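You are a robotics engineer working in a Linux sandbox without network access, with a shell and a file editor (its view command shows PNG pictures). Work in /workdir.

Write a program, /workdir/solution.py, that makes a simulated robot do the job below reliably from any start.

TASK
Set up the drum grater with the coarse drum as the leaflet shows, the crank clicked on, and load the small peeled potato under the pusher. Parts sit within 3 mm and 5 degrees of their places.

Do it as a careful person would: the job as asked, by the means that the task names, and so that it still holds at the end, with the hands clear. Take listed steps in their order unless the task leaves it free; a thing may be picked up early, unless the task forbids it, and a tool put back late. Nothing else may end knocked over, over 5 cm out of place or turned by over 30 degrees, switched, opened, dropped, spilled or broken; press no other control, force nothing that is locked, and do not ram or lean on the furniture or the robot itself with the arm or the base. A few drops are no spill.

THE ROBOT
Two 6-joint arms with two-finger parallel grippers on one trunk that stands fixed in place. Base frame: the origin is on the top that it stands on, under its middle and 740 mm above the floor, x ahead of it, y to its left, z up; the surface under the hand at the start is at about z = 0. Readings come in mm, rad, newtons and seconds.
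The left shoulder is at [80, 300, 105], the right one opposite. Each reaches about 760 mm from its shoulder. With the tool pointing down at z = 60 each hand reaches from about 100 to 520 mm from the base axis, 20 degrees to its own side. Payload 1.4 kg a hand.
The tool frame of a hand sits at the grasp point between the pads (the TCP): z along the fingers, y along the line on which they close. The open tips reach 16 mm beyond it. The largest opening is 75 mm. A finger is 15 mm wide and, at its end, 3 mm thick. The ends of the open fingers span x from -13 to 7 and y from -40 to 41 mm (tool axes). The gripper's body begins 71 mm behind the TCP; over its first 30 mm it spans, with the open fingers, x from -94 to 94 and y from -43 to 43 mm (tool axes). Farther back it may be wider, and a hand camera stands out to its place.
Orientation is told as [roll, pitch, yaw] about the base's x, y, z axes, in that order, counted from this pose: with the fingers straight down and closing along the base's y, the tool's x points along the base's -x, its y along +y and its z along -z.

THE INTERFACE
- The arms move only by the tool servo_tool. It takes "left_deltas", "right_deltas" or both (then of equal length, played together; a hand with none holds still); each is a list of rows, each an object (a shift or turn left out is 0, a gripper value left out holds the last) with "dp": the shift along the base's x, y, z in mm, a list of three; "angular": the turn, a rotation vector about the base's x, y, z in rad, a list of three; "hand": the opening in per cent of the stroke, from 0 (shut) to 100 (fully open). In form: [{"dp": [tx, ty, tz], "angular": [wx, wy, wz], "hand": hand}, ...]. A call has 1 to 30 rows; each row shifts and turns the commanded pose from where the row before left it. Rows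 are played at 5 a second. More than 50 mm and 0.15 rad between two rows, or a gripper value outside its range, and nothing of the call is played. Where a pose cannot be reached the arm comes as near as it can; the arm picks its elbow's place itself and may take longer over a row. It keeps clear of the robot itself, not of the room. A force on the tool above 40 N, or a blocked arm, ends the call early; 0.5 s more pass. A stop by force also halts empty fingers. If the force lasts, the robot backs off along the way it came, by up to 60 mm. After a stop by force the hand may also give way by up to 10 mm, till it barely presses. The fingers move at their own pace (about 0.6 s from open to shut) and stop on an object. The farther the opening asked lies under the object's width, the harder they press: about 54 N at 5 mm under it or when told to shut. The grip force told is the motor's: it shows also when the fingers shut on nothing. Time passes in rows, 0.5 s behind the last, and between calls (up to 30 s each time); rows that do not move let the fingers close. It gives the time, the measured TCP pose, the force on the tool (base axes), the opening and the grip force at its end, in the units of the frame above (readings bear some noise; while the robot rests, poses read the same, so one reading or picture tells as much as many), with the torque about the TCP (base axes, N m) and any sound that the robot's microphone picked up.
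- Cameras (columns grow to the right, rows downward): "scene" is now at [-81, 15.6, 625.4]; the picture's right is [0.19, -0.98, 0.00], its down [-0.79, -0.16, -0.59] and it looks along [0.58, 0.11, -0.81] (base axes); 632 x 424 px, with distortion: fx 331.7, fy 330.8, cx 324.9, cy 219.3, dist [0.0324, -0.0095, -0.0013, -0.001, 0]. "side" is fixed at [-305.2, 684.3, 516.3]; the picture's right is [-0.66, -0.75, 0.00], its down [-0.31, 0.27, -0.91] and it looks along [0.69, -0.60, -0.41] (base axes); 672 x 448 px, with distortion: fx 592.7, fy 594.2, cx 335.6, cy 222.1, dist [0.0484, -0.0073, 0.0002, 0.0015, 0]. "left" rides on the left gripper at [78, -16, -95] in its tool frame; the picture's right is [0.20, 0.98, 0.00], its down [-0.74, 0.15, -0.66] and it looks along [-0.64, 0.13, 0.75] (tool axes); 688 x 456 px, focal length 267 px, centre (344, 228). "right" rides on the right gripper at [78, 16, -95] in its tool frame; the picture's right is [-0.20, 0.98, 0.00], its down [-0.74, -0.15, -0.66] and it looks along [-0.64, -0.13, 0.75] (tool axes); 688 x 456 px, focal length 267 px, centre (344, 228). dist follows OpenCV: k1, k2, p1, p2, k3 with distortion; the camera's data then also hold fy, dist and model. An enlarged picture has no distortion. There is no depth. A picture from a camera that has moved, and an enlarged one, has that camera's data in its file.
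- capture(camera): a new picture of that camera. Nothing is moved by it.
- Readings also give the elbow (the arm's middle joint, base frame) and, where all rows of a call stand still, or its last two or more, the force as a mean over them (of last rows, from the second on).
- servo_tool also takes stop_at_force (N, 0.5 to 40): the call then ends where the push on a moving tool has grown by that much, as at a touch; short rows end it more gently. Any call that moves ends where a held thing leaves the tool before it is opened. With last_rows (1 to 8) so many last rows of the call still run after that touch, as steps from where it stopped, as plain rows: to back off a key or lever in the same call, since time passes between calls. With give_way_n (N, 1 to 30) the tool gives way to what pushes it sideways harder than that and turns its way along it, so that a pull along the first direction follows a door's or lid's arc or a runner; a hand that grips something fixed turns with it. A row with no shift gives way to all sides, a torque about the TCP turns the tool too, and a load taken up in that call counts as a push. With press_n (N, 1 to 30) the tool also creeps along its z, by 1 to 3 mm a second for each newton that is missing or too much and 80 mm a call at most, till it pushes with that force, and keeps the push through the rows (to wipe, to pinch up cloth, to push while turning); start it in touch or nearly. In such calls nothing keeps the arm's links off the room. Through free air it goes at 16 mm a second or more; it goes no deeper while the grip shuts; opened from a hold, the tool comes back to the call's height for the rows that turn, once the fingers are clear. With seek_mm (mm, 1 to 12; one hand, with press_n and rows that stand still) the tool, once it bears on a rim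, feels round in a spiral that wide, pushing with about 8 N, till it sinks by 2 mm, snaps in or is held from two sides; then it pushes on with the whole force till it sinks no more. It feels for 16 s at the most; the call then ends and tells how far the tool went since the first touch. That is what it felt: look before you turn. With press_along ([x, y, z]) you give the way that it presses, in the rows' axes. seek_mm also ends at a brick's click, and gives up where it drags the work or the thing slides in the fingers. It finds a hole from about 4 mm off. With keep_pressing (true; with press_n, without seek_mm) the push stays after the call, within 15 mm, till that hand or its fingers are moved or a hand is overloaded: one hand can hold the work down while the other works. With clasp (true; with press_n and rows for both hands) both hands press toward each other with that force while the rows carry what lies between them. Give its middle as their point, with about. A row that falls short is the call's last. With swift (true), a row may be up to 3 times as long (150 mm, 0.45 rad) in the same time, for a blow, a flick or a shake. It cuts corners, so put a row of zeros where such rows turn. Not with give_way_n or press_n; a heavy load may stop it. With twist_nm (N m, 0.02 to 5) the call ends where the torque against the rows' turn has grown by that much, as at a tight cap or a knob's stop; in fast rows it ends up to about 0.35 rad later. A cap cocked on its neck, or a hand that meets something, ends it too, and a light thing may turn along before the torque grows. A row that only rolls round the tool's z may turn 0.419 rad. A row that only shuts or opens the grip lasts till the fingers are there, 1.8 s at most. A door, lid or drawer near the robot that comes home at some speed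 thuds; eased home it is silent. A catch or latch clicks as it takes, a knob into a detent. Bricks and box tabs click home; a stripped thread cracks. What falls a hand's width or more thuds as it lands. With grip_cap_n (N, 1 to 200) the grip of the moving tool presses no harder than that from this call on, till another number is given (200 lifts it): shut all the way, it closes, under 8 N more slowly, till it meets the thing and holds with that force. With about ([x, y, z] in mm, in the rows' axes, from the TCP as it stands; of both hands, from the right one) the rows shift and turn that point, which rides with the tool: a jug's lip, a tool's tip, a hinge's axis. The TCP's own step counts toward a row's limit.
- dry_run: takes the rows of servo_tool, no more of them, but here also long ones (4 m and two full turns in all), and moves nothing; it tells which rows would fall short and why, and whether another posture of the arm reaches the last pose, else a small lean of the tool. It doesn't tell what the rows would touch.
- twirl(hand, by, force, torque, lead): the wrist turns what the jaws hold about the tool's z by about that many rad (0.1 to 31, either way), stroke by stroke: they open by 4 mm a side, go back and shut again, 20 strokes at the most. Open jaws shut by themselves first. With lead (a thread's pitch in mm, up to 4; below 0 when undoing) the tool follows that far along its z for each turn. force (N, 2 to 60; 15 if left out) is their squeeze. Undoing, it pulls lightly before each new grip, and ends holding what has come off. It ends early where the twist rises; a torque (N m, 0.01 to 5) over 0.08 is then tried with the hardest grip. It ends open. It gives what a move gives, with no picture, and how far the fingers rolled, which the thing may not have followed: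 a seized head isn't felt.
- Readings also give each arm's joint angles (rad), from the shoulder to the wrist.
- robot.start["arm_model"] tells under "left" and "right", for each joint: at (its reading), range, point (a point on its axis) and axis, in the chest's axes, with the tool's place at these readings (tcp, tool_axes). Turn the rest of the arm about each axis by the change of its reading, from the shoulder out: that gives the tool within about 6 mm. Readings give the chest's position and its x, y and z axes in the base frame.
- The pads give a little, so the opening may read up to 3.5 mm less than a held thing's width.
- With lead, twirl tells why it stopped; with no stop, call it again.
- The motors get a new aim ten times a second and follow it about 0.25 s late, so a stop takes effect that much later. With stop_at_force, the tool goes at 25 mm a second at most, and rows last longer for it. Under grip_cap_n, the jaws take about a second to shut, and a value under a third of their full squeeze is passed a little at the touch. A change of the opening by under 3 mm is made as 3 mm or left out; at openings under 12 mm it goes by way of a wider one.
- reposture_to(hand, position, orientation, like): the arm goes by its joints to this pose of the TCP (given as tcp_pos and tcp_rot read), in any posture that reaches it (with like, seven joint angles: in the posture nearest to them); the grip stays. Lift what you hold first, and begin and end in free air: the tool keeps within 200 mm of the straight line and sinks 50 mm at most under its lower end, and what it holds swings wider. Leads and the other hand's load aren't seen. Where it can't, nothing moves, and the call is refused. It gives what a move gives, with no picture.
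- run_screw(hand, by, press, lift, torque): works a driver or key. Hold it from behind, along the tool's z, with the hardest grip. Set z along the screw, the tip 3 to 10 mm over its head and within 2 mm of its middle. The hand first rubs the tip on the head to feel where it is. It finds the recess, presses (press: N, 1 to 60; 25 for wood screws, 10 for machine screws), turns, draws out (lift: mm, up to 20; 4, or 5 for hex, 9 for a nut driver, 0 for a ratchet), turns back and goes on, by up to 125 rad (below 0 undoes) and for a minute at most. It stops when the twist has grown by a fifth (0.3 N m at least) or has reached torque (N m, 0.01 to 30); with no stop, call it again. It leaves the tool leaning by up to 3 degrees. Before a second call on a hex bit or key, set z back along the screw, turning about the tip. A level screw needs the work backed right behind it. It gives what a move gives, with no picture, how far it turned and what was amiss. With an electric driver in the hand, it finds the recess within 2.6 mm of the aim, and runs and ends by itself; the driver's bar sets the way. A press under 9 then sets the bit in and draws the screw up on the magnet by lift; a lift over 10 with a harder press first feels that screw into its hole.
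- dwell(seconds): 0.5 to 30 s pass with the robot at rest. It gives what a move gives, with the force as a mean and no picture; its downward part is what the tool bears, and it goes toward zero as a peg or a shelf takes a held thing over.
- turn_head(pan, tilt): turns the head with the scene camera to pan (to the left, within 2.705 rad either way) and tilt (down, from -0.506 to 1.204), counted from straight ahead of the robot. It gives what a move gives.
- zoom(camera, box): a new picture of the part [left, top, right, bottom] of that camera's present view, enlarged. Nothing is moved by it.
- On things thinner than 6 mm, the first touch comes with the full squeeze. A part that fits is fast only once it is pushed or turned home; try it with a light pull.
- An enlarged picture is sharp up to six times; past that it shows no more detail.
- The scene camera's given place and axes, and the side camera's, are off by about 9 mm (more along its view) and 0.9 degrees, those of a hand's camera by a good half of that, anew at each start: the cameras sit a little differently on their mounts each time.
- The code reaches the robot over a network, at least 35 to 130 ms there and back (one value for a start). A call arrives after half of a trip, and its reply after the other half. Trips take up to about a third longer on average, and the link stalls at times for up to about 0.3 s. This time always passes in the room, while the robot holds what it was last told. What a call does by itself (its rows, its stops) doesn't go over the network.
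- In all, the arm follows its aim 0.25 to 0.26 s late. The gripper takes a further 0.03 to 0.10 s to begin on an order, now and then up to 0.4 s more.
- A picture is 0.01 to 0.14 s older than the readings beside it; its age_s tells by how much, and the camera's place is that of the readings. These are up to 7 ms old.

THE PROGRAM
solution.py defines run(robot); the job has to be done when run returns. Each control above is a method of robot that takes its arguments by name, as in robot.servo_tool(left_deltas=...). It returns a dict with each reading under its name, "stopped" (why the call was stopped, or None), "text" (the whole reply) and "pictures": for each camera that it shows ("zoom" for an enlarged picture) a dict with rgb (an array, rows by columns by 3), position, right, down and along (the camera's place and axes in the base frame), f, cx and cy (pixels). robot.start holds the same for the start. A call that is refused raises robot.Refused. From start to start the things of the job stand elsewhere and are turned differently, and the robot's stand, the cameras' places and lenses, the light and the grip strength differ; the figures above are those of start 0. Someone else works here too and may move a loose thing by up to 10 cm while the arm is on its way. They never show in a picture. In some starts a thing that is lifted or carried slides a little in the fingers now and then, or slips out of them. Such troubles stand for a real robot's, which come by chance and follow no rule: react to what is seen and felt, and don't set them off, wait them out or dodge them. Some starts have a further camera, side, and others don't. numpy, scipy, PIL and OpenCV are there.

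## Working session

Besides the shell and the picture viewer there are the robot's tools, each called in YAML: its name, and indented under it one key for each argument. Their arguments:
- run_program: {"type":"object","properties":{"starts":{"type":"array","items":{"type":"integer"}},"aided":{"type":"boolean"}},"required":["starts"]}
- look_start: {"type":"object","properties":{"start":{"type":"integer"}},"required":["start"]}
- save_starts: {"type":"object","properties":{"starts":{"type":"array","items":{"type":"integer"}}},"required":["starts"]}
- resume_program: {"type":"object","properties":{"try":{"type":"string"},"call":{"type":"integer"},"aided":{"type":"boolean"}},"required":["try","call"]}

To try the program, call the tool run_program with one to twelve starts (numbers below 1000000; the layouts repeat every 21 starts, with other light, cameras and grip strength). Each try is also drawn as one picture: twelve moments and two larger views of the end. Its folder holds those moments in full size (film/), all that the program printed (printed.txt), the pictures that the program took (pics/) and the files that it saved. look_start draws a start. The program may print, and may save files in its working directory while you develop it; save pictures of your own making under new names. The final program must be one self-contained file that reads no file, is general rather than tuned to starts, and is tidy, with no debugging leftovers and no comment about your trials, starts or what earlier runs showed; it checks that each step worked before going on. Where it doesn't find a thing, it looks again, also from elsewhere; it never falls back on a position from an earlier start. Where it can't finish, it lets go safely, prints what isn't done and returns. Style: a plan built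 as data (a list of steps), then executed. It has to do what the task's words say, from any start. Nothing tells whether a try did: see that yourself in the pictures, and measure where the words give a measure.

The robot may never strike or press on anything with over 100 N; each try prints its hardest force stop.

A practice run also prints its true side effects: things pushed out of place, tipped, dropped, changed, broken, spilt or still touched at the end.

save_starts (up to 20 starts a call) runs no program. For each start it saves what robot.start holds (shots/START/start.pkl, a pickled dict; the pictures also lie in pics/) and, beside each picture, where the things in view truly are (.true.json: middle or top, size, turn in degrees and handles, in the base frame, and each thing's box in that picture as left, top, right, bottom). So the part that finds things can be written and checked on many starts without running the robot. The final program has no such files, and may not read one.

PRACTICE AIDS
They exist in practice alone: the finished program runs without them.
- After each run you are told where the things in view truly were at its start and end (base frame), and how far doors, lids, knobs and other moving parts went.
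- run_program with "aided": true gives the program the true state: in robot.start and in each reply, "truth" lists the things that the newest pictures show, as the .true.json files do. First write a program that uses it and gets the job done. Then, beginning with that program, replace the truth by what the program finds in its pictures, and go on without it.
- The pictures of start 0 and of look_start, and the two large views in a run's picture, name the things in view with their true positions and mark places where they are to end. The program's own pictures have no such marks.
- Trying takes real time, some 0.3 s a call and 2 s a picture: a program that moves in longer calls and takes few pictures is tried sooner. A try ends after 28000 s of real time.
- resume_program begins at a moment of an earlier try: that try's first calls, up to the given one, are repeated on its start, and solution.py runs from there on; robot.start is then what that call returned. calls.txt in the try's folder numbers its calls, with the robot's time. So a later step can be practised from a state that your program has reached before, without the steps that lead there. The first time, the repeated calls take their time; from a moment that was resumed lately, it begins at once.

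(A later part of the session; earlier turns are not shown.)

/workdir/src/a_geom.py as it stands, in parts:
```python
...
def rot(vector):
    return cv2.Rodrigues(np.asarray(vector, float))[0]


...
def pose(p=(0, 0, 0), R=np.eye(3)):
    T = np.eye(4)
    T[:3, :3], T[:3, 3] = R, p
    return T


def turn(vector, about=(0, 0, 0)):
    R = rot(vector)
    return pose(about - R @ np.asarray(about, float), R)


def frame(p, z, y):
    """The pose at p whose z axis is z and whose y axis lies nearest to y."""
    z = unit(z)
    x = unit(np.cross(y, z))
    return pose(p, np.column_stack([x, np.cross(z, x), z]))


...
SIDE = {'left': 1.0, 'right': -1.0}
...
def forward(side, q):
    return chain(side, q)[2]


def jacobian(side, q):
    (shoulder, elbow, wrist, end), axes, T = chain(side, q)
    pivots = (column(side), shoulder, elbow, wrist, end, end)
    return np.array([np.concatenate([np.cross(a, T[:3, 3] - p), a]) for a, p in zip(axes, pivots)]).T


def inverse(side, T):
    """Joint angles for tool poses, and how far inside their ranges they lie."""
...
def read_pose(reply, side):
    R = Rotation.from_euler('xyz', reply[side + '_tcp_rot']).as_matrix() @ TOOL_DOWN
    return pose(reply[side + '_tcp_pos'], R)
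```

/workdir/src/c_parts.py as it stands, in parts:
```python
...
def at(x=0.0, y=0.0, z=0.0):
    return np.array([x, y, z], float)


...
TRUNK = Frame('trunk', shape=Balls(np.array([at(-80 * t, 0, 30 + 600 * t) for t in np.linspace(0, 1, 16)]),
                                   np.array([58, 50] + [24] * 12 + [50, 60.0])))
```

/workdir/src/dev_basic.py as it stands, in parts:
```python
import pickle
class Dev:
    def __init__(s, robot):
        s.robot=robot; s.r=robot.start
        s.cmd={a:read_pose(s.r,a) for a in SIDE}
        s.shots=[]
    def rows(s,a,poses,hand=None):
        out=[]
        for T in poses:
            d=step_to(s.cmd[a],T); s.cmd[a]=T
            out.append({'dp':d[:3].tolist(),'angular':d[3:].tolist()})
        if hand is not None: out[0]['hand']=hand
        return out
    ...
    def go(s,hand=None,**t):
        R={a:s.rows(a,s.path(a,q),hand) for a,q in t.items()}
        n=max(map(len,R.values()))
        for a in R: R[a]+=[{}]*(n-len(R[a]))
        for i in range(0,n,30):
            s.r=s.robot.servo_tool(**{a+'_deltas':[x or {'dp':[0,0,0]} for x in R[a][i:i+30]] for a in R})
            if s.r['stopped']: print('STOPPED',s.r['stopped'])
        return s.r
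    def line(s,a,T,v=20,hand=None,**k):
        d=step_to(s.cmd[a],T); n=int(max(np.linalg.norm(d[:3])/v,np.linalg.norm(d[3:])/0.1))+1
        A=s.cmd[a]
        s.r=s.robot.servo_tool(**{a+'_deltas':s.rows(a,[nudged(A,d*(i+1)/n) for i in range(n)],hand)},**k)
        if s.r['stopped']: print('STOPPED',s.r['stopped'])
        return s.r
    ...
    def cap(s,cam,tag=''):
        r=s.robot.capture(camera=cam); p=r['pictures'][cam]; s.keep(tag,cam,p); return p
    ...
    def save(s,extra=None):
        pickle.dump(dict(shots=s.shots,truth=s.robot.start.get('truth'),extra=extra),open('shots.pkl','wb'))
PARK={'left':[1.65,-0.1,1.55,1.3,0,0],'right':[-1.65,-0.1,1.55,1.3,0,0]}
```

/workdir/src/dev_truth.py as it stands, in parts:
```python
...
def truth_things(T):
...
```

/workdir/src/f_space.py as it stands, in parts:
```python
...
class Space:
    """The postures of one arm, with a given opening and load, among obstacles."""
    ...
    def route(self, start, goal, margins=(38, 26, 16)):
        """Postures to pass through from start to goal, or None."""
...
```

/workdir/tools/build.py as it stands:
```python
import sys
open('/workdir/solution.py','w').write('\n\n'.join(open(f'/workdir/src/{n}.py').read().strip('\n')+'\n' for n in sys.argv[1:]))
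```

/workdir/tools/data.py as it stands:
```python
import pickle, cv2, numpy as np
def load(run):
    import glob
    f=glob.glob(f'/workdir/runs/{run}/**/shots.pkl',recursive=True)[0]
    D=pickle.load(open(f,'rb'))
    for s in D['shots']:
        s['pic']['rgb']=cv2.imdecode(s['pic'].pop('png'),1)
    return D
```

```bash
cd /workdir
cp tools/par_new.json tools/par.json; grep -i -m5 "short\|near\|clear" runs/009_start17/calls.txt; head -c 600 runs/009_start17/calls.txt
cat > src/dev_e4.py <<'E'
def run(robot):
    s=Dev(robot); a='right'
    T={t['name']:t for t in robot.start['truth']}
    th=truth_things(T); obst=list(th.values())+[TRUNK]
    q={b:inverse(b,s.cmd[b])[0] for b in SIDE}
    s.go(**{b:[q[b][0],-0.1,1.55,1.3,0,0] for b in SIDE})
    s.go(left=PARK['left'],right=[0.3,-0.2,1.7,0.9,0,0])
    log=[]
    def rec(tag): log.append((tag,inverse(a,s.cmd[a])[0],inverse(a,read_pose(s.r,a))[0],s.r[a+'_ft_force'],s.r[a+'_ft_torque'],s.r['time_s']))
    q0=np.array([0.3,-0.2,1.7,0.9,0.3,0.3]); s.go(right=q0); rec('start')
    for k in list(range(1,13))+list(range(11,-13,-1))+list(range(-11,1)):
        s.r=robot.servo_tool(right_deltas=s.rows(a,[forward(a,q0+k*0.004)])+[{}]); rec('step')
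    B=th['drum grater base'].T
    def G(z,yaw=0): return B@turn(Z*yaw)@frame(at(45,0,z),-Z,Y)
    for flip in (0,math.pi,math.pi/2,-math.pi/2):
        F=pose(R=rot(Z*flip))
        if min(inverse(a,G(z,y)@F)[1] for z in (70,130) for y in (0,-1.0))>0.05: break
    sp=Space(a,75,obst)
    for w in sp.route(inverse(a,s.cmd[a])[0],inverse(a,G(135)@F)[0]): s.go(right=w)
    s.cap(a,'above')
    s.line(a,G(70)@F,10); rec('down')
    s.r=robot.servo_tool(right_deltas=[{'hand':0},{},{},{}]); rec('grip'); print(s.r['text'][:700])
    s.line(a,G(100)@F,5); rec('lift'); s.r=robot.dwell(seconds=1); rec('dwell'); s.cap('scene','lift'); 
    print([t for t in robot.capture(camera='scene')['truth'] if 'base' in t['name']])
    s.line(a,G(100,-1.0)@F,10); rec('turn')
    s.line(a,G(72,-1.0)@F,5); rec('set')
    for k in range(1,9):
        s.line(a,G(72-4*k,-1.0)@F,5); rec('push')
    s.line(a,G(0,-1.0)@F,5,stop_at_force=8); rec('stop'); print(s.r['text'][:500])
    s.r=robot.dwell(seconds=1); rec('dwell')
    s.r=robot.servo_tool(right_deltas=[{'dp':[0,0,5]}]*4); rec('up20')
    s.r=robot.servo_tool(right_deltas=[{'hand':100},{},{},{}]); rec('open')
    s.r=robot.servo_tool(right_deltas=[{'dp':[0,0,10]}]*8); rec('up80')
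    for tag,qc,qr,F,M,t in log:
        if tag!='step': print(tag,forward(a,qc)[:3,3].round(1),forward(a,qr)[:3,3].round(1),(qc-qr).round(3),F,M)
    s.save(log)
E
python tools/build.py a_geom b_shape c_parts f_space dev_basic dev_truth dev_e4
```

```text
1 1.7 s servo_tool
2 6.1 s servo_tool
3 7.2 s turn_head
4 7.3 s capture
5 7.4 s zoom
6 7.5 s zoom
7 7.6 s zoom
8 7.7 s zoom
9 7.8 s zoom
10 7.9 s zoom
11 8.0 s zoom
12 8.1 s zoom
13 8.1 s zoom
14 8.2 s zoom
15 8.3 s zoom
16 9.9 s servo_tool
17 10.0 s capture
18 10.1 s capture
19 11.8 s servo_tool
20 11.9 s capture
21 12.0 s capture
22 13.8 s servo_tool
23 13.9 s capture
24 14.0 s capture
25 15.9 s servo_tool
26 21.1 s servo_tool
27 24.9 s servo_tool
28 26.0 s dwell
29 26.0 s capture
30 26.1 s zoom
31 31.6 s servo_tool
32 32.6 s dwell
33 32.7 s capture
34 32.8 s zoom
35 39.4 s servo_tool
36 41.
```

run_program:
  starts: [0]
  aided: true

```text
start 0: the program ran to its end; ended at 86 s after 75 calls; force stops 0; side effects: none; picture: runs/010_start0/film.png
truly, at the start (base frame, mm): drum grater base middle [289.0, 38.0, 52.0], turned 10.0 degrees; small steel bowl middle [406.0, 346.0, 35.0], turned -90.0 degrees; grater housing middle [433.0, -146.0, 88.0], turned -128.0 degrees; locking pin middle [282.0, -155.0, 31.0], turned -79.0 degrees; coarse grating drum middle [303.0, 216.0, 41.0], turned 91.0 degrees; small peeled potato middle [190.0, 336.0, 20.0], turned 83.0 degrees; potato pusher middle [398.0, -300.0, 47.0], turned -83.0 degrees; grater crank middle [315.0, -275.0, 21.0], turned 7.0 degrees; fine grating drum middle [408.0, 216.0, 41.0], turned 91.0 degrees; drum board middle [358.0, 274.0, 12.0], turned -90.0 degrees; housing board middle [361.0, -211.0, 13.0], turned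 -83.0 degrees; drum grater leaflet middle [602.0, 294.0, 133.0], turned -93.0 degrees; sev press leaflet middle [607.0, -173.0, 133.0], turned -90.0 degrees; orange napkin middle [324.0, 519.0, 17.0], its own corners [[425.0, 587.0, 1.0], [378.0, 512.0, 1.0], [258.0, 430.0, 1.0], [213.0, 533.0, 1.0]], 28% lying open
truly, at the end (base frame, mm): drum grater base middle [289.0, 38.0, 52.0], turned 10.0 degrees; small steel bowl middle [406.0, 346.0, 35.0], turned -90.0 degrees; grater housing middle [433.0, -149.0, 88.0], turned -124.0 degrees; locking pin middle [282.0, -155.0, 31.0], turned -79.0 degrees; coarse grating drum middle [303.0, 216.0, 41.0], turned 91.0 degrees; small peeled potato middle [190.0, 336.0, 20.0], turned 83.0 degrees; potato pusher middle [398.0, -300.0, 47.0], turned -83.0 degrees; grater crank middle [315.0, -275.0, 21.0], turned 7.0 degrees; housing board middle [361.0, -211.0, 13.0], turned -83.0 degrees; sev press leaflet middle [607.0, -173.0, 133.0], turned -90.0 degrees; fine grating drum middle [408.0, 216.0, 41.0], turned 91.0 degrees; orange napkin middle [324.0, 519.0, 17.0], its own corners [[425.0, 587.0, 1.0], [378.0, 512.0, 1.0], [258.0, 430.0, 1.0], [213.0, 533.0, 1.0]], 28% lying open; drum board middle [358.0, 274.0, 12.0], turned -90.0 degrees
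358.4 -143.2  243.6] [ 361.1 -148.8  240.7] [ 0.006 -0.014  0.015 -0.02   0.021  0.02 ] [0.8, -0.4, 0.4] [-0.06, 0.02, -0.01]
down [333.3  45.8  70. ] [362.4 -59.7 154.5] [ 0.332  0.478 -0.422  0.195 -0.138 -0.53 ] [2.5, 0.6, 0.6] [0.02, 0.05, 0.0]
grip [333.3  45.8  70. ] [363.8 -58.7 154.9] [ 0.33   0.482 -0.426  0.206 -0.133 -0.531] [0.6, -0.2, 0.7] [0.0, 0.0, -0.02]
lift [333.3  45.8 100. ] [363.4 -58.6 192.3] [ 0.328  0.538 -0.502  0.265 -0.13  -0.531] [-1.9, -2.8, -1.1] [0.03, 0.01, 0.01]
dwell [333.3  45.8 100. ] [362.7 -59.1 192.7] [ 0.329  0.536 -0.497  0.257 -0.131 -0.531] [-2.5, -1.6, -2.4] [0.04, -0.02, 0.01]
turn [319.5   4.9 100. ] [352.  -90.9 187.1] [ 0.239  0.479 -0.352  0.15   0.143 -0.538] [1.8, 1.2, 0.4] [0.02, 0.0, 0.03]
set [319.5   4.9  72. ] [346.4 -95.1 158.2] [ 0.239  0.491 -0.364  0.119  0.149 -0.559] [2.1, 2.4, 1.0] [0.01, 0.01, 0.01]
push [319.5   4.9  68. ] [346.5 -95.1 154. ] [ 0.24   0.495 -0.369  0.123  0.148 -0.558] [1.8, 1.2, 0.1] [0.02, -0.03, 0.02]
push [319.5   4.9  64. ] [346.3 -95.6 151. ] [ 0.241  0.498 -0.37   0.12   0.148 -0.558] [1.8, 0.5, 1.3] [-0.01, -0.02, 0.02]
push [319.5   4.9  60. ] [346.5 -95.2 147. ] [ 0.24   0.5   -0.371  0.121  0.147 -0.559] [1.4, 1.0, 1.3] [0.03, 0.01, 0.02]
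push [319.5   4.9  56. ] [346.7 -95.1 142.8] [ 0.24   0.501 -0.374  0.123  0.147 -0.559] [1.2, 0.3, 0.3] [0.0, 0.03, 0.01]
push [319.5   4.9  52. ] [345.6 -95.8 138.1] [ 0.241  0.506 -0.383  0.125  0.147 -0.558] [1.7, 0.2, 0.5] [0.02, 0.02, 0.03]
push [319.5   4.9  48. ] [346.  -95.9 135.5] [ 0.241  0.511 -0.385  0.126  0.148 -0.558] [2.8, 1.7, 1.1] [-0.02, 0.01, 0.03]
push [319.5   4.9  44. ] [346.1 -95.8 130.8] [ 0.241  0.513 -0.39   0.129  0.148 -0.558] [1.1, 0.3, 0.6] [0.05, 0.03, 0.03]
push [319.5   4.9  40. ] [346.2 -95.9 127. ] [ 0.241  0.515 -0.393  0.13   0.148 -0.558] [1.1, 1.1, 0.4] [0.02, 0.01, 0.03]
stop [319.5   4.9  -0. ] [345.7 -95.9  90. ] [ 0.24   0.544 -0.429  0.142  0.149 -0.561] [1.2, 1.2, 1.2] [0.02, 0.06, 0.01]
dwell [319.5   4.9  -0. ] [346.4 -95.4  89.7] [ 0.241  0.545 -0.432  0.149  0.147 -0.56 ] [0.7, 0.6, 0.5] [-0.01, 0.0, 0.01]
up20 [319.5   4.9  -0. ] [346.7 -95.7 100.8] [ 0.241  0.545 -0.387  0.099  0.148 -0.56 ] [-0.1, -0.3, -0.3] [0.01, -0.01, 0.0]
open [319.5   4.9  -0. ] [346.3 -96.4 102.5] [ 0.242  0.546 -0.381  0.09   0.15  -0.562] [0.1, 0.5, -0.6] [0.0, -0.04, 0.01]
up80 [319.5   4.9  -0. ] [348.3 -95.9 192.1] [ 0.244  0.542 -0.023 -0.222  0.15  -0.563] [-1.1, -0.9, -0.8] [-0.02, -0.02, 0.05]
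```

```bash
cd /workdir && head -c 2500 runs/010_start0/printed.txt; echo; tail -n 28 runs/010_start0/calls.txt | tr '\n' ';'
```

```text
time_s: 62.4
left_tcp_pos: [37.3, 578.2, 219.2]
left_tcp_rot: [0.002, -0.393, 1.658]
left_ft_force: [0.5, 0.2, -0.1]
left_mean force: [-0.09, -0.46, -0.06]
left_ft_torque: [0.0, -0.02, -0.01]
left_opening: 75.0
left_finger_force: 0.1
left_joint angles: [-1.649, -0.105, 0.0, 1.55, 1.306, 1.576, 0.007]
left_elbow: [60.9, 292.1, 367.9]
right_tcp_pos: [363.8, -58.7, 154.9]
right_tcp_rot: [0.065, -0.286, 0.892]
right_ft_force: [0.6, -0.2, 0.7]
right_mean force: [1.68, 0.67, 0.8]
right_ft_torque: [0.0, 0.0, -0.02]
right_opening: 0.0
right_finger_force: 41.6
right_joint angles: [0.642, 0.384, 0.0, 1.234, 1.26, 1.438, -0.243]
right_elbow: [155.0, -229.2, 350.0]
right joints allow a turn about the to
[{'name': 'drum grater base', 'centre': [289.0, 38.0, 52.0], 'size': [190.0, 116.0, 104.0], 'yaw': 10.0, 'tilt': 0, 'foot_top_z': [0.0, 104.0]}]
time_s: 79.1
left_tcp_pos: [37.5, 578.2, 218.7]
left_tcp_rot: [0.001, -0.391, 1.658]
left_ft_force: [0.4, -0.7, 0.3]
left_ft_torque: [-0.04, 0.01, -0.01]
left_opening: 75.0
left_finger_force: 0.0
left_joint angles: [-1.651, -0.105, 0.0, 1.552, 1.304, 1.576, 0.007]
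left_elbow: [60.9, 292.1, 367.9]
right_tcp_pos: [345.7, -95.9, 90.0]
right_tcp_rot: [0.047, -0.292, -0.082]
right_ft_force: [1.2, 1.2, 1.2]
right_ft_torque: [0.02, 0.06, 0.01]
right_opening: 0.0
right_finger_force: 41.2
right_joint ang
start [ 358.4 -143.2  243.6] [ 361.1 -148.8  240.7] [ 0.006 -0.014  0.015 -0.02   0.021  0.02 ] [0.8, -0.4, 0.4] [-0.06, 0.02, -0.01]
down [333.3  45.8  70. ] [362.4 -59.7 154.5] [ 0.332  0.478 -0.422  0.195 -0.138 -0.53 ] [2.5, 0.6, 0.6] [0.02, 0.05, 0.0]
grip [333.3  45.8  70. ] [363.8 -58.7 154.9] [ 0.33   0.482 -0.426  0.206 -0.133 -0.531] [0.6, -0.2, 0.7] [0.0, 0.0, -0.02]
lift [333.3  45.8 100. ] [363.4 -58.6 192.3] [ 0.328  0.538 -0.502  0.265 -0.13  -0.531] [-1.9, -2.8, -1.1] [0.03, 0.01, 0.01]
dwell [333.3  45.8 100. ] [362.7 -59.1 192.7] [ 0.329  0.536 -0.497  0.257 -0.131 -0.531] [-2.5, -1.6, -2.4] [0.04, -0.02, 0.01]
turn [319.5   4.9 100. ] [352.  -90.9 187.1] [ 0.239  0.479 -0.352  0.15   0.143 -0.538] [1.8, 1.2, 0.4] [0.02, 0.0, 0.03]
set [319.5   4.9  72. ] [346.4 -95.1 158.2] [ 0.239  0.491 -0.364  0.119  0.149 -0.559] [2.1, 2.4, 1.0] [0.01, 0.01, 0.01]
push [319.5   4.9  68. ] [346.5 -95.1 154. ] [ 0.24   0.495 -0.369  0.123  0.148 -0.558] [1.8, 1.2, 0.1] [0.02, -0.03, 0.02]
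push [319.5   4.9  64. ] [346.3 -95.6 151. ] [ 0.241  0.498 -0.37   0.12   0.148 -0.558] [1.8, 0.5, 1.3] [-0.01, -0.02, 0.02]
push [319.5   4.9  
48 51.7 s servo_tool;49 52.7 s servo_tool;50 53.6 s servo_tool;51 54.6 s servo_tool;52 57.8 s servo_tool;53 58.5 s servo_tool;54 58.6 s capture;55 60.6 s servo_tool;56 62.4 s servo_tool;57 64.4 s servo_tool;58 65.9 s dwell;59 66.0 s capture;60 66.1 s capture;61 68.7 s servo_tool;62 70.5 s servo_tool;63 71.3 s servo_tool;64 72.0 s servo_tool;65 72.8 s servo_tool;66 73.6 s servo_tool;67 74.4 s servo_tool;68 75.1 s servo_tool;69 75.9 s servo_tool;70 76.7 s servo_tool;71 79.1 s servo_tool;72 80.6 s dwell;73 82.0 s servo_tool;74 83.8 s servo_tool;75 86.0 s servo_tool;
```

View /workdir/runs/010_start0/film.png

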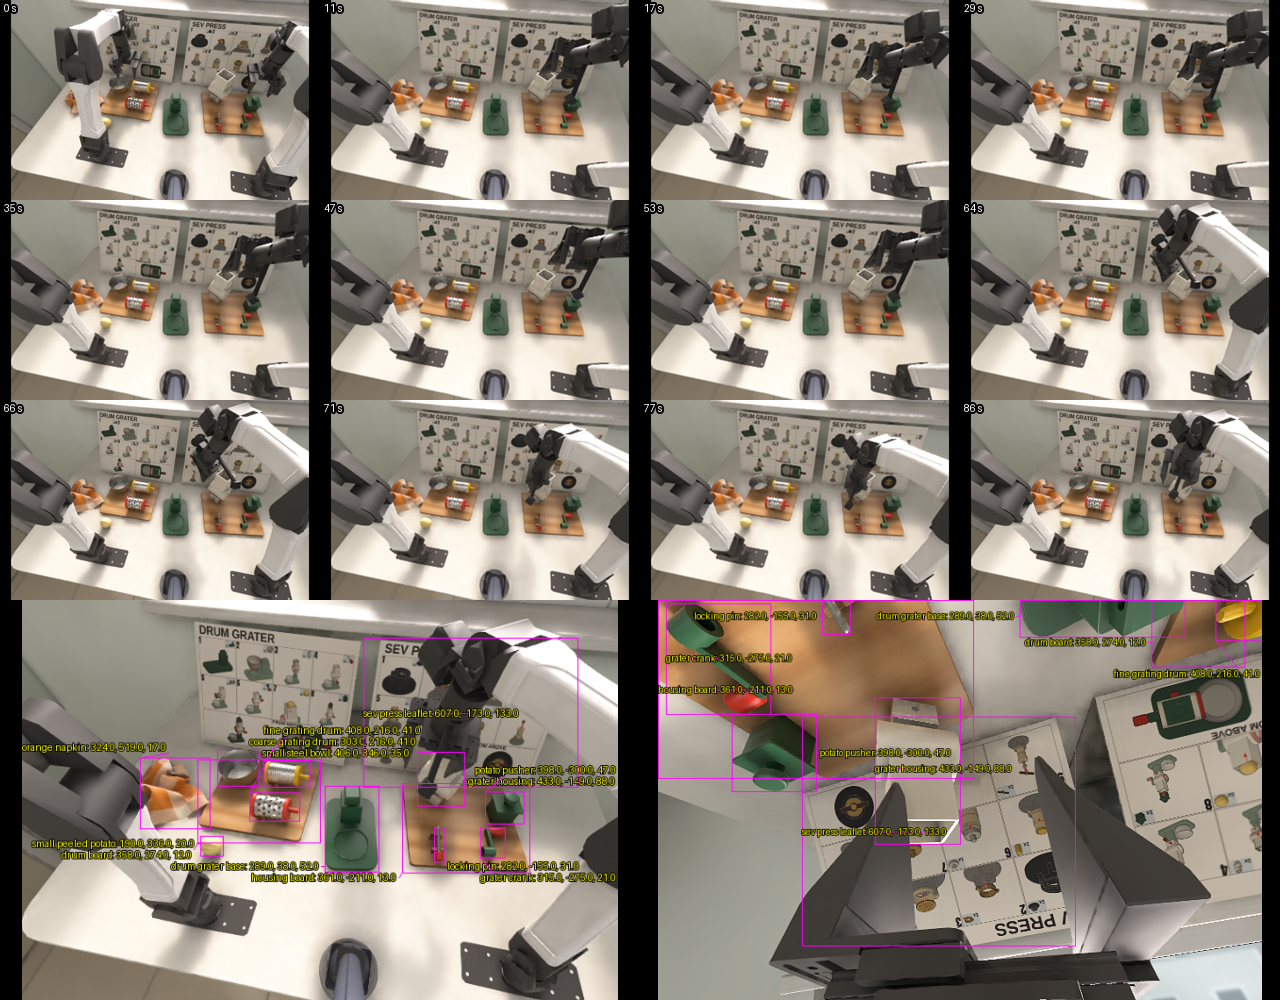

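```bash
cd /workdir && python - <<'E'
s=open('src/dev_basic.py').read()
s=s.replace("class Dev:\n    def __init__(s, robot):\n        s.robot=robot;","""class Talk:
    def __init__(s,robot): s.r=robot; s.start=robot.start; s.Refused=robot.Refused; s.n=0; s.keys=set()
    def __getattr__(s,name):
        def f(**k):
            r=getattr(s.r,name)(**k); s.n+=1
            odd=[l for l in r['text'].split('\\n') if l and not l.startswith(('time_s','left_','right_','chest','head pan','truth')) and 'joints allow' not in l]
            if odd and name not in('capture','zoom'): print(s.n,name,' | '.join(odd)[:600])
            new=set(r)-s.keys; s.keys|=new
            if new: print('keys',sorted(new))
            return r
        return f
class Dev:
    def __init__(s, robot):
        s.robot=Talk(robot);""")
open('src/dev_basic.py','w').write(s)
s=open('src/dev_e4.py').read()
s=s.replace("s=Dev(robot); a='right'","s=Dev(robot); robot=s.robot; a='right'")
s=s.replace("for k in list(range(1,13))+list(range(11,-13,-1))+list(range(-11,1)):","for k in []:")
s=s.replace("    for w in sp.route(inverse(a,s.cmd[a])[0],inverse(a,G(135)@F)[0]): s.go(right=w)\n","    for w in sp.route(inverse(a,s.cmd[a])[0],inverse(a,G(135)@F)[0]): s.go(right=w); print(w.round(2),inverse(a,read_pose(s.r,a))[0].round(2))\n    print(s.r['text'][600:]); return\n")
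open('src/dev_e5.py','w').write(s)
E
python tools/build.py a_geom b_shape c_parts f_space dev_basic dev_truth dev_e5
cd tools; python - <<'E'
from data import load
import numpy as np
np.set_printoptions(precision=1,suppress=True,linewidth=170)
L=load('010_start0')['extra']; q0=np.array([0.3,-0.2,1.7,0.9,0.3,0.3])
for tag,qc,qr,F,M,t in L[:49]: print(round((qc-q0)[0]*1000),((qr-q0)*1000),np.array(F))
E
```

```text
0 [ -6.   14.4 -14.7  20.1 -21.4 -19.6] [ 0.8 -0.4  0.4]
4 [ -3.8  13.7 -11.1  19.6  -7.4  -8.4] [0.5 0.3 0.7]
8 [ 1.4 11.9 -8.2 17.8 -8.9 -0.2] [ 0.  -0.2  1.6]
12 [ 7.  12.7 -3.3 18.5 -3.   0.9] [ 0.9 -1.4  2. ]
16 [ 9.2 11.9  1.7 17.8  0.8  6.3] [0.3 0.2 0.5]
20 [12.2 13.4  6.6 18.8  4.9 12.5] [-0.4 -0.8  1. ]
24 [15.8 13.7 13.8 19.7 12.6 14.3] [0.4 0.1 0.4]
28 [21.9 18.3 14.  20.  14.9 23.8] [ 0.5 -0.2  0.6]
32 [25.5 20.  20.2 19.6 17.1 22.4] [ 0.5 -0.6  0.9]
36 [28.  23.3 27.4 19.5 22.1 32.1] [ 0.7  0.3 -0.4]
40 [32.5 31.4 25.7 25.3 26.4 30.9] [ 0.  -0.8  0.8]
44 [40.9 34.7 30.1 31.8 26.7 36.2] [-0.6 -0.5 -0.4]
48 [40.2 35.4 35.2 34.1 37.1 39.1] [ 0.6 -0.4  0.5]
44 [40.4 39.  34.5 38.5 36.8 39.7] [-0.6 -0.1 -1.2]
40 [40.4 40.3 34.2 38.8 34.5 40.5] [ 0.3  0.6 -0.2]
36 [36.1 39.4 35.8 37.2 37.5 38.6] [0.9 0.1 0.7]
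32 [35.9 40.2 33.9 39.  35.7 38.2] [ 0.2  0.1 -0.7]
28 [36.1 38.  36.2 35.9 31.9 34. ] [-0.1 -0.5  0. ]
24 [31.9 39.  34.6 36.8 34.1 30.2] [-0.2  0.3 -0.9]
20 [25.4 37.8 32.5 37.8 31.9 25.8] [ 0.1  0.4 -0.7]
16 [21.3 34.6 31.3 35.5 31.9 20.3] [ 0.3 -0.6 -1. ]
12 [16.6 23.9 30.2 25.5 24.9 19.2] [-1.   0.5 -0.3]
8 [12.3 22.3 27.3 23.5 22.  15. ] [ 0.  -0.5 -0.6]
4 [ 8.9 17.7 20.9 21.5 18.3 11.3] [-0.6 -0.1 -1.3]
0 [ 4.7 15.4 15.  18.7  5.6  6.6] [-1.  -0.1 -0.9]
-4 [ 4.3 11.9 12.7 16.3  2.2  5.8] [-0.7  0.8 -2. ]
-8 [-3.4  4.5  9.3  6.9  3.2 -2.9] [ 0.6  0.4 -0.4]
-12 [-10.4   3.    6.2   6.3   2.5  -8.9] [ 0.   0.  -1.2]
-16 [-12.2   2.4  -3.5   6.5  -3.2 -10.9] [-0.3  0.7 -1.1]
-20 [-13.8 -10.   -2.2  -4.2 -16.9 -13.1] [-0.4  0.1 -0.3]
-24 [-18.4  -9.8  -9.   -3.6 -15.8 -16.7] [ 0.4  0.3 -1.7]
-28 [-24.3 -15.9 -12.8  -8.5 -18.3 -21.5] [ 0.9  0.6 -1. ]
-32 [-27.  -21.  -12.8 -14.3 -18.8 -24.8] [ 0.   0.8 -0.3]
-36 [-27.7 -21.7 -20.5 -14.2 -31.2 -27.5] [-0.5 -0.8 -1. ]
-40 [-33.8 -26.4 -28.1 -16.6 -33.7 -30.7] [-0.2  0.4 -0.7]
-44 [-39.9 -30.1 -29.8 -21.1 -33.5 -34.2] [-0.5 -0.8 -1.1]
-48 [-40.4 -33.3 -40.7 -24.6 -39.1 -40.8] [-0.3  0.8 -1.1]
-44 [-39.3 -34.1 -40.7 -27.9 -43.7 -40.8] [ 1.  -0.1  0.1]
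-40 [-36.  -34.7 -40.3 -28.1 -44.7 -39.9] [0.4 0.2 0.1]
-36 [-35.3 -34.6 -39.7 -28.5 -43.  -39. ] [-0.3  0.4  0.2]
-32 [-35.5 -33.4 -40.3 -27.8 -41.2 -40.2] [-0.2  0.2 -0.5]
-28 [-34.2 -34.  -39.9 -26.7 -40.9 -33.9] [ 0.2 -0.8  1.1]
-24 [-32.  -32.6 -39.8 -26.3 -31.9 -33.6] [-0.7 -0.3  0. ]
-20 [-26.1 -30.1 -37.7 -26.4 -27.8 -30.1] [-0.4 -1.   0.5]
-16 [-21.5 -22.7 -32.9 -24.6 -27.  -26.6] [0.3 0.6 0.1]
-12 [-19.7 -19.7 -29.  -23.7 -23.5 -19. ] [ 1.1 -0.8  0.2]
-8 [-15.4 -14.2 -24.9 -18.2 -20.3 -18.8] [ 1.4 -0.7 -0.3]
-4 [-12.2 -15.  -18.1 -17.8 -18.7  -9.5] [ 0.3 -1.2  0.2]
0 [ -3.3 -11.8 -11.6 -15.8 -17.1  -8.2] [0.6 0.4 0.4]
```

run_program:
  starts: [0]
  aided: true

```text
start 0: the program ran to its end; ended at 11 s after 5 calls; force stops 0; side effects: none; picture: runs/011_start0/film.png
truly, at the start (base frame, mm): drum grater base middle [289.0, 38.0, 52.0], turned 10.0 degrees; small steel bowl middle [406.0, 346.0, 35.0], turned -90.0 degrees; grater housing middle [433.0, -146.0, 88.0], turned -128.0 degrees; locking pin middle [282.0, -155.0, 31.0], turned -79.0 degrees; coarse grating drum middle [303.0, 216.0, 41.0], turned 91.0 degrees; small peeled potato middle [190.0, 336.0, 20.0], turned 83.0 degrees; potato pusher middle [398.0, -300.0, 47.0], turned -83.0 degrees; grater crank middle [315.0, -275.0, 21.0], turned 7.0 degrees; fine grating drum middle [408.0, 216.0, 41.0], turned 91.0 degrees; drum board middle [358.0, 274.0, 12.0], turned -90.0 degrees; housing board middle [361.0, -211.0, 13.0], turned -83.0 degrees; drum grater leaflet middle [602.0, 294.0, 133.0], turned -93.0 degrees; sev press leaflet middle [607.0, -173.0, 133.0], turned -90.0 degrees; orange napkin middle [324.0, 519.0, 17.0], its own corners [[425.0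, 587.0, 1.0], [378.0, 512.0, 1.0], [258.0, 430.0, 1.0], [213.0, 533.0, 1.0]], 28% lying open
truly, at the end (base frame, mm): drum grater base middle [289.0, 38.0, 52.0], turned 10.0 degrees; small steel bowl middle [406.0, 346.0, 35.0], turned -90.0 degrees; grater housing middle [433.0, -146.0, 88.0], turned -128.0 degrees; locking pin middle [282.0, -155.0, 31.0], turned -79.0 degrees; coarse grating drum middle [303.0, 216.0, 41.0], turned 91.0 degrees; small peeled potato middle [190.0, 336.0, 20.0], turned 83.0 degrees; potato pusher middle [398.0, -300.0, 47.0], turned -83.0 degrees; grater crank middle [315.0, -275.0, 21.0], turned 7.0 degrees; housing board middle [361.0, -211.0, 13.0], turned -83.0 degrees; sev press leaflet middle [607.0, -173.0, 133.0], turned -90.0 degrees; fine grating drum middle [408.0, 216.0, 41.0], turned 91.0 degrees; orange napkin middle [324.0, 519.0, 17.0], its own corners [[425.0, 587.0, 1.0], [378.0, 512.0, 1.0], [258.0, 430.0, 1.0], [213.0, 533.0, 1.0]], 28% lying open; drum board middle [358.0, 274.0, 12.0], turned -90.0 degrees
keys ['chest axes', 'chest position', 'head pan, tilt', "left joints allow a turn about the tool's z of", 'left_elbow', 'left_finger_force', 'left_ft_force', 'left_ft_torque', 'left_joint angles', 'left_opening', 'left_tcp_pos', 'left_tcp_rot', 'pictures', "right joints allow a turn about the tool's z of", 'right_elbow', 'right_finger_force', 'right_ft_force', 'right_ft_torque', 'right_joint angles', 'right_opening', 'right_tcp_pos', 'right_tcp_rot', 'stopped', 'text', 'time_s', 'truth']
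[ 0.64  0.45  0.86  1.55  0.13 -0.25] [ 0.63  0.41  0.91  1.52  0.14 -0.24]
5 servo_tool right hand out of reach, approached as far as the arm can: row 1 (row 1: joint 4 at its end (1 is at the shoulder); short by 7.0 mm and 0.052 rad)
keys ['right hand out of reach, approached as far as the arm can']
[ 0.97  1.03  0.24  1.87  0.   -0.77] [ 0.63  0.41  0.91  1.52  0.14 -0.24]
t of reach, approached as far as the arm can: row 1 (row 1: joint 4 at its end (1 is at the shoulder); short by 7.0 mm and 0.052 rad)
right joints allow a turn about the tool's z of: [2.443, -1.745]
chest position: [0.1, -0.1, 105.1]
chest axes: [[1.0, 0.0, 0.0], [0.0, 1.0, 0.0], [0.0, 0.0, 1.0]]
head pan, tilt: [0.195, 0.944]
```

```bash
cd /workdir
python - <<'E'
s=open('src/dev_e4.py').read()
s=s.replace("s=Dev(robot); a='right'","s=Dev(robot); robot=s.robot; a='right'")
s=s.replace("for k in list(range(1,13))+list(range(11,-13,-1))+list(range(-11,1)):","for k in []:")
i=s.index("    for flip in"); j=s.index("    sp=Space")
s=s[:i]+"""    F=max((pose(R=rot(Z*flip)@rot(Y*t)) for flip in (0,math.pi,math.pi/2,-math.pi/2) for t in (-0.5,-0.3,0,0.3,0.5)),key=lambda F:min(inverse(a,G(z,y)@F)[1] for z in (70,135) for y in (0,-1.0)))
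    print(inverse(a,G(70)@F),inverse(a,G(100,-1)@F))
"""+s[j:]
s=s.replace("; print(s.r['text'][:700])","; print(s.r['right_opening'],s.r['right_finger_force'])").replace("; print(s.r['text'][:500])","")
open('src/dev_e4.py','w').write(s)
E
python tools/build.py a_geom b_shape c_parts f_space dev_basic dev_truth dev_e4
```

```text
(no output)
```

run_program:
  starts: [0]
  aided: true

```text
start 0: the program ran to its end; ended at 40 s after 27 calls; force stops 0; side effects: none; picture: runs/012_start0/film.png
truly, at the start (base frame, mm): drum grater base middle [289.0, 38.0, 52.0], turned 10.0 degrees; small steel bowl middle [406.0, 346.0, 35.0], turned -90.0 degrees; grater housing middle [433.0, -146.0, 88.0], turned -128.0 degrees; locking pin middle [282.0, -155.0, 31.0], turned -79.0 degrees; coarse grating drum middle [303.0, 216.0, 41.0], turned 91.0 degrees; small peeled potato middle [190.0, 336.0, 20.0], turned 83.0 degrees; potato pusher middle [398.0, -300.0, 47.0], turned -83.0 degrees; grater crank middle [315.0, -275.0, 21.0], turned 7.0 degrees; fine grating drum middle [408.0, 216.0, 41.0], turned 91.0 degrees; drum board middle [358.0, 274.0, 12.0], turned -90.0 degrees; housing board middle [361.0, -211.0, 13.0], turned -83.0 degrees; drum grater leaflet middle [602.0, 294.0, 133.0], turned -93.0 degrees; sev press leaflet middle [607.0, -173.0, 133.0], turned -90.0 degrees; orange napkin middle [324.0, 519.0, 17.0], its own corners [[425.0, 587.0, 1.0], [378.0, 512.0, 1.0], [258.0, 430.0, 1.0], [213.0, 533.0, 1.0]], 28% lying open
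truly, at the end (base frame, mm): drum grater base middle [262.0, 11.0, 52.0], turned -40.0 degrees; small steel bowl middle [406.0, 346.0, 35.0], turned -90.0 degrees; grater housing middle [433.0, -146.0, 88.0], turned -128.0 degrees; locking pin middle [282.0, -155.0, 31.0], turned -79.0 degrees; coarse grating drum middle [303.0, 216.0, 41.0], turned 91.0 degrees; small peeled potato middle [190.0, 336.0, 20.0], turned 83.0 degrees; potato pusher middle [398.0, -300.0, 47.0], turned -83.0 degrees; grater crank middle [315.0, -275.0, 21.0], turned 7.0 degrees; housing board middle [361.0, -211.0, 13.0], turned -83.0 degrees; fine grating drum middle [408.0, 216.0, 41.0], turned 91.0 degrees; drum board middle [358.0, 274.0, 12.0], turned -90.0 degrees; sev press leaflet middle [607.0, -173.0, 133.0], turned -90.0 degrees; orange napkin middle [324.0, 519.0, 17.0], its own corners [[425.0, 587.0, 1.0], [378.0, 512.0, 1.0], [258.0, 430.0, 1.0], [213.0, 533.0, 1.0]], 28% lying open; drum grater leaflet middle [602.0, 294.0, 133.0], turned -93.0 degrees
 240.6] [ 0.007 -0.015  0.015 -0.022  0.022  0.018] [2.3, -0.1, 1.3] [-0.04, -0.01, -0.03]
down [333.3  45.8  70. ] [334.8  41.9  80.1] [ 0.006  0.023  0.004 -0.016  0.009 -0.009] [-0.2, 0.3, 0.8] [-0.03, 0.0, -0.01]
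grip [333.3  45.8  70. ] [333.9  43.   79.8] [ 0.005  0.022  0.005 -0.015  0.002 -0.009] [1.2, -0.6, 3.9] [-0.25, 0.54, 0.09]
lift [333.3  45.8 100. ] [334.1  42.9  81.7] [ 0.004 -0.014 -0.048  0.045  0.006 -0.009] [-1.6, 0.2, -8.9] [0.22, -0.09, -0.33]
dwell [333.3  45.8 100. ] [334.1  42.9  81.7] [ 0.004 -0.014 -0.048  0.045  0.006 -0.009] [0.1, 0.5, -8.7] [0.23, 0.02, -0.3]
turn [319.5   4.9 100. ] [307.7 -13.6  80. ] [ 0.012 -0.035 -0.007 -0.08  -0.044  0.126] [2.4, -2.5, -2.3] [0.28, 0.46, 0.93]
set [319.5   4.9  72. ] [304.5 -15.   78.6] [ 0.002  0.022  0.024 -0.136 -0.02   0.082] [-1.4, -3.7, 9.4] [-0.15, 0.19, 0.9]
push [319.5   4.9  68. ] [304.5 -15.   78.3] [ 0.001  0.03   0.028 -0.144 -0.017  0.082] [-3.1, -6.0, 11.4] [-0.24, 0.2, 0.94]
push [319.5   4.9  64. ] [304.6 -15.1  78.1] [ 0.002  0.038  0.033 -0.151 -0.018  0.084] [-2.5, -5.2, 13.1] [-0.24, 0.19, 0.91]
push [319.5   4.9  60. ] [304.6 -15.1  77.8] [ 0.001  0.046  0.037 -0.158 -0.017  0.085] [-3.8, -6.8, 15.0] [-0.18, 0.21, 0.97]
push [319.5   4.9  56. ] [304.7 -15.2  77.5] [ 0.001  0.055  0.04  -0.164 -0.017  0.088] [-3.8, -7.3, 16.3] [-0.18, 0.19, 0.97]
push [319.5   4.9  52. ] [304.9 -15.   77.2] [ 0.     0.062  0.045 -0.172 -0.015  0.088] [-4.6, -7.2, 18.4] [-0.13, 0.2, 1.0]
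push [319.5   4.9  48. ] [304.9 -15.   77. ] [ 0.     0.071  0.048 -0.179 -0.016  0.09 ] [-5.4, -9.6, 20.3] [-0.1, 0.24, 1.05]
push [319.5   4.9  44. ] [305.  -15.1  76.8] [ 0.001  0.079  0.054 -0.189 -0.017  0.092] [-5.4, -9.8, 22.4] [-0.13, 0.26, 1.05]
push [319.5   4.9  40. ] [304.9 -15.3  76.5] [ 0.     0.089  0.055 -0.195 -0.015  0.093] [-6.2, -10.1, 23.4] [-0.11, 0.24, 1.03]
stop [319.5   4.9  -0. ] [304.4 -16.1  77.2] [ 0.001  0.178  0.112 -0.316 -0.02   0.109] [0.9, -2.2, -1.0] [0.27, 0.3, 0.32]
dwell [319.5   4.9  -0. ] [304.4 -16.1  77.3] [ 0.002  0.178  0.113 -0.316 -0.022  0.11 ] [-0.8, -2.6, 1.7] [0.25, 0.17, 0.28]
up20 [319.5   4.9  -0. ] [299.1 -20.6  78.5] [ 0.003  0.169  0.139 -0.376 -0.027  0.088] [0.6, -2.4, -6.3] [0.56, 0.35, -0.01]
open [319.5   4.9  -0. ] [299.1 -21.3  78.2] [ 0.006  0.17   0.137 -0.376 -0.031  0.088] [-0.4, 0.0, -0.1] [-0.04, 0.01, -0.03]
up80 [319.5   4.9  -0. ] [306.2 -13.6 164.5] [ 0.006  0.169  0.474 -0.681 -0.029  0.091] [0.6, -0.4, -0.6] [0.06, 0.0, 0.0]
```

```bash
cd /workdir && head -n 9 runs/012_start0/printed.txt | cut -c1-420 | grep -v "^keys \['chest"; cd tools; python - <<'E'
from data import load
exec(open('/workdir/src/a_geom.py').read())
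np.set_printoptions(precision=3,suppress=True,linewidth=170)
L=load('012_start0')['extra']
for tag,qc,qr,F,M,t in L[1:15]:
    J=jacobian('right',qr); tau=-(J[:3].T@F/1000+J[3:].T@M)
    print(tag.ljust(6),tau,qc-qr, tau/(qc-qr))
E
```

```text
(array([ 0.82782566,  0.47648233,  1.46284813,  0.88167153,  0.3905591 ,
       -0.8535637 ]), np.float64(0.6543284707281587)) (array([ 0.87940377,  0.20633255,  1.72885683,  0.71018697, -0.06413029,
        0.11782333]), np.float64(0.8258130346201078))
keys ['taken']
keys ['left_mean force', 'right_mean force']
50.1 54.7
[{'name': 'drum grater base', 'centre': [289.0, 38.0, 52.0], 'size': [190.0, 116.0, 104.0], 'yaw': 10.0, 'tilt': 0, 'foot_top_z': [0.0, 104.0]}]
23 servo_tool stopped in row 6 (right hand): the force on the tool changed by as much as was asked; the commanded pose now lies on the row's line, as far along as the tool got
down   [-0.141  0.314  0.242  0.039 -0.059 -0.017] [ 0.006  0.023  0.004 -0.016  0.009 -0.009] [-24.316  13.389  54.819  -2.464  -6.809   1.982]
grip   [ 0.486  1.088  0.725 -0.263 -0.145 -0.149] [ 0.005  0.022  0.005 -0.015  0.002 -0.009] [ 93.162  49.834 150.853  17.914 -82.131  16.504]
lift   [-0.273 -3.518 -2.65  -0.393  0.063 -0.294] [ 0.004 -0.014 -0.048  0.045  0.006 -0.009] [-66.828 254.944  54.754  -8.701  10.502  33.075]
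dwell  [ 0.197 -3.47  -2.304 -0.124  0.151 -0.241] [ 0.004 -0.014 -0.048  0.045  0.006 -0.009] [ 48.201 251.451  47.615  -2.75   25.257  27.135]
turn   [ 0.377 -0.918 -0.864 -0.277 -0.269  0.822] [ 0.012 -0.035 -0.007 -0.08  -0.044  0.126] [ 31.322  26.561 123.493   3.438   6.08    6.534]
set    [-0.394  3.006  1.538 -0.616 -0.128  0.893] [ 0.002  0.022  0.024 -0.136 -0.02   0.082] [-180.66   135.162   65.213    4.516    6.537   10.919]
push   [-0.356  3.564  1.261 -1.248 -0.055  0.968] [ 0.001  0.03   0.028 -0.144 -0.017  0.082] [-294.213  119.587   44.592    8.683    3.135   11.823]
push   [-0.35   4.2    2.08  -0.892 -0.041  0.938] [ 0.002  0.038  0.033 -0.151 -0.018  0.084] [-209.223  111.032   63.285    5.897    2.237   11.145]
push   [-0.389  4.851  2.114 -1.22  -0.095  0.977] [ 0.001  0.046  0.037 -0.158 -0.017  0.085] [-493.249  105.811   57.024    7.703    5.726   11.452]
push   [-0.266  5.312  2.43  -1.197 -0.024  0.996] [ 0.001  0.055  0.04  -0.164 -0.017  0.088] [-211.584   96.505   61.278    7.294    1.394   11.361]
push   [-0.548  6.082  2.996 -1.119 -0.171  0.978] [ 0.     0.062  0.045 -0.172 -0.015  0.088] [-1450.834    97.456    67.036     6.523    11.166    11.14 ]
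push   [-0.238  6.687  2.918 -1.537 -0.072  1.047] [ 0.     0.071  0.048 -0.179 -0.016  0.09 ] [-503.167   93.905   60.22     8.582    4.475   11.659]
push   [-0.187  7.392  3.496 -1.46  -0.037  1.056] [ 0.001  0.079  0.054 -0.189 -0.017  0.092] [-184.6     94.002   64.287    7.715    2.177   11.463]
push   [-0.322  7.746  3.642 -1.507 -0.087  1.02 ] [ 0.     0.089  0.055 -0.195 -0.015  0.093] [-1076.876    86.707    65.901     7.736     5.637    10.928]
```

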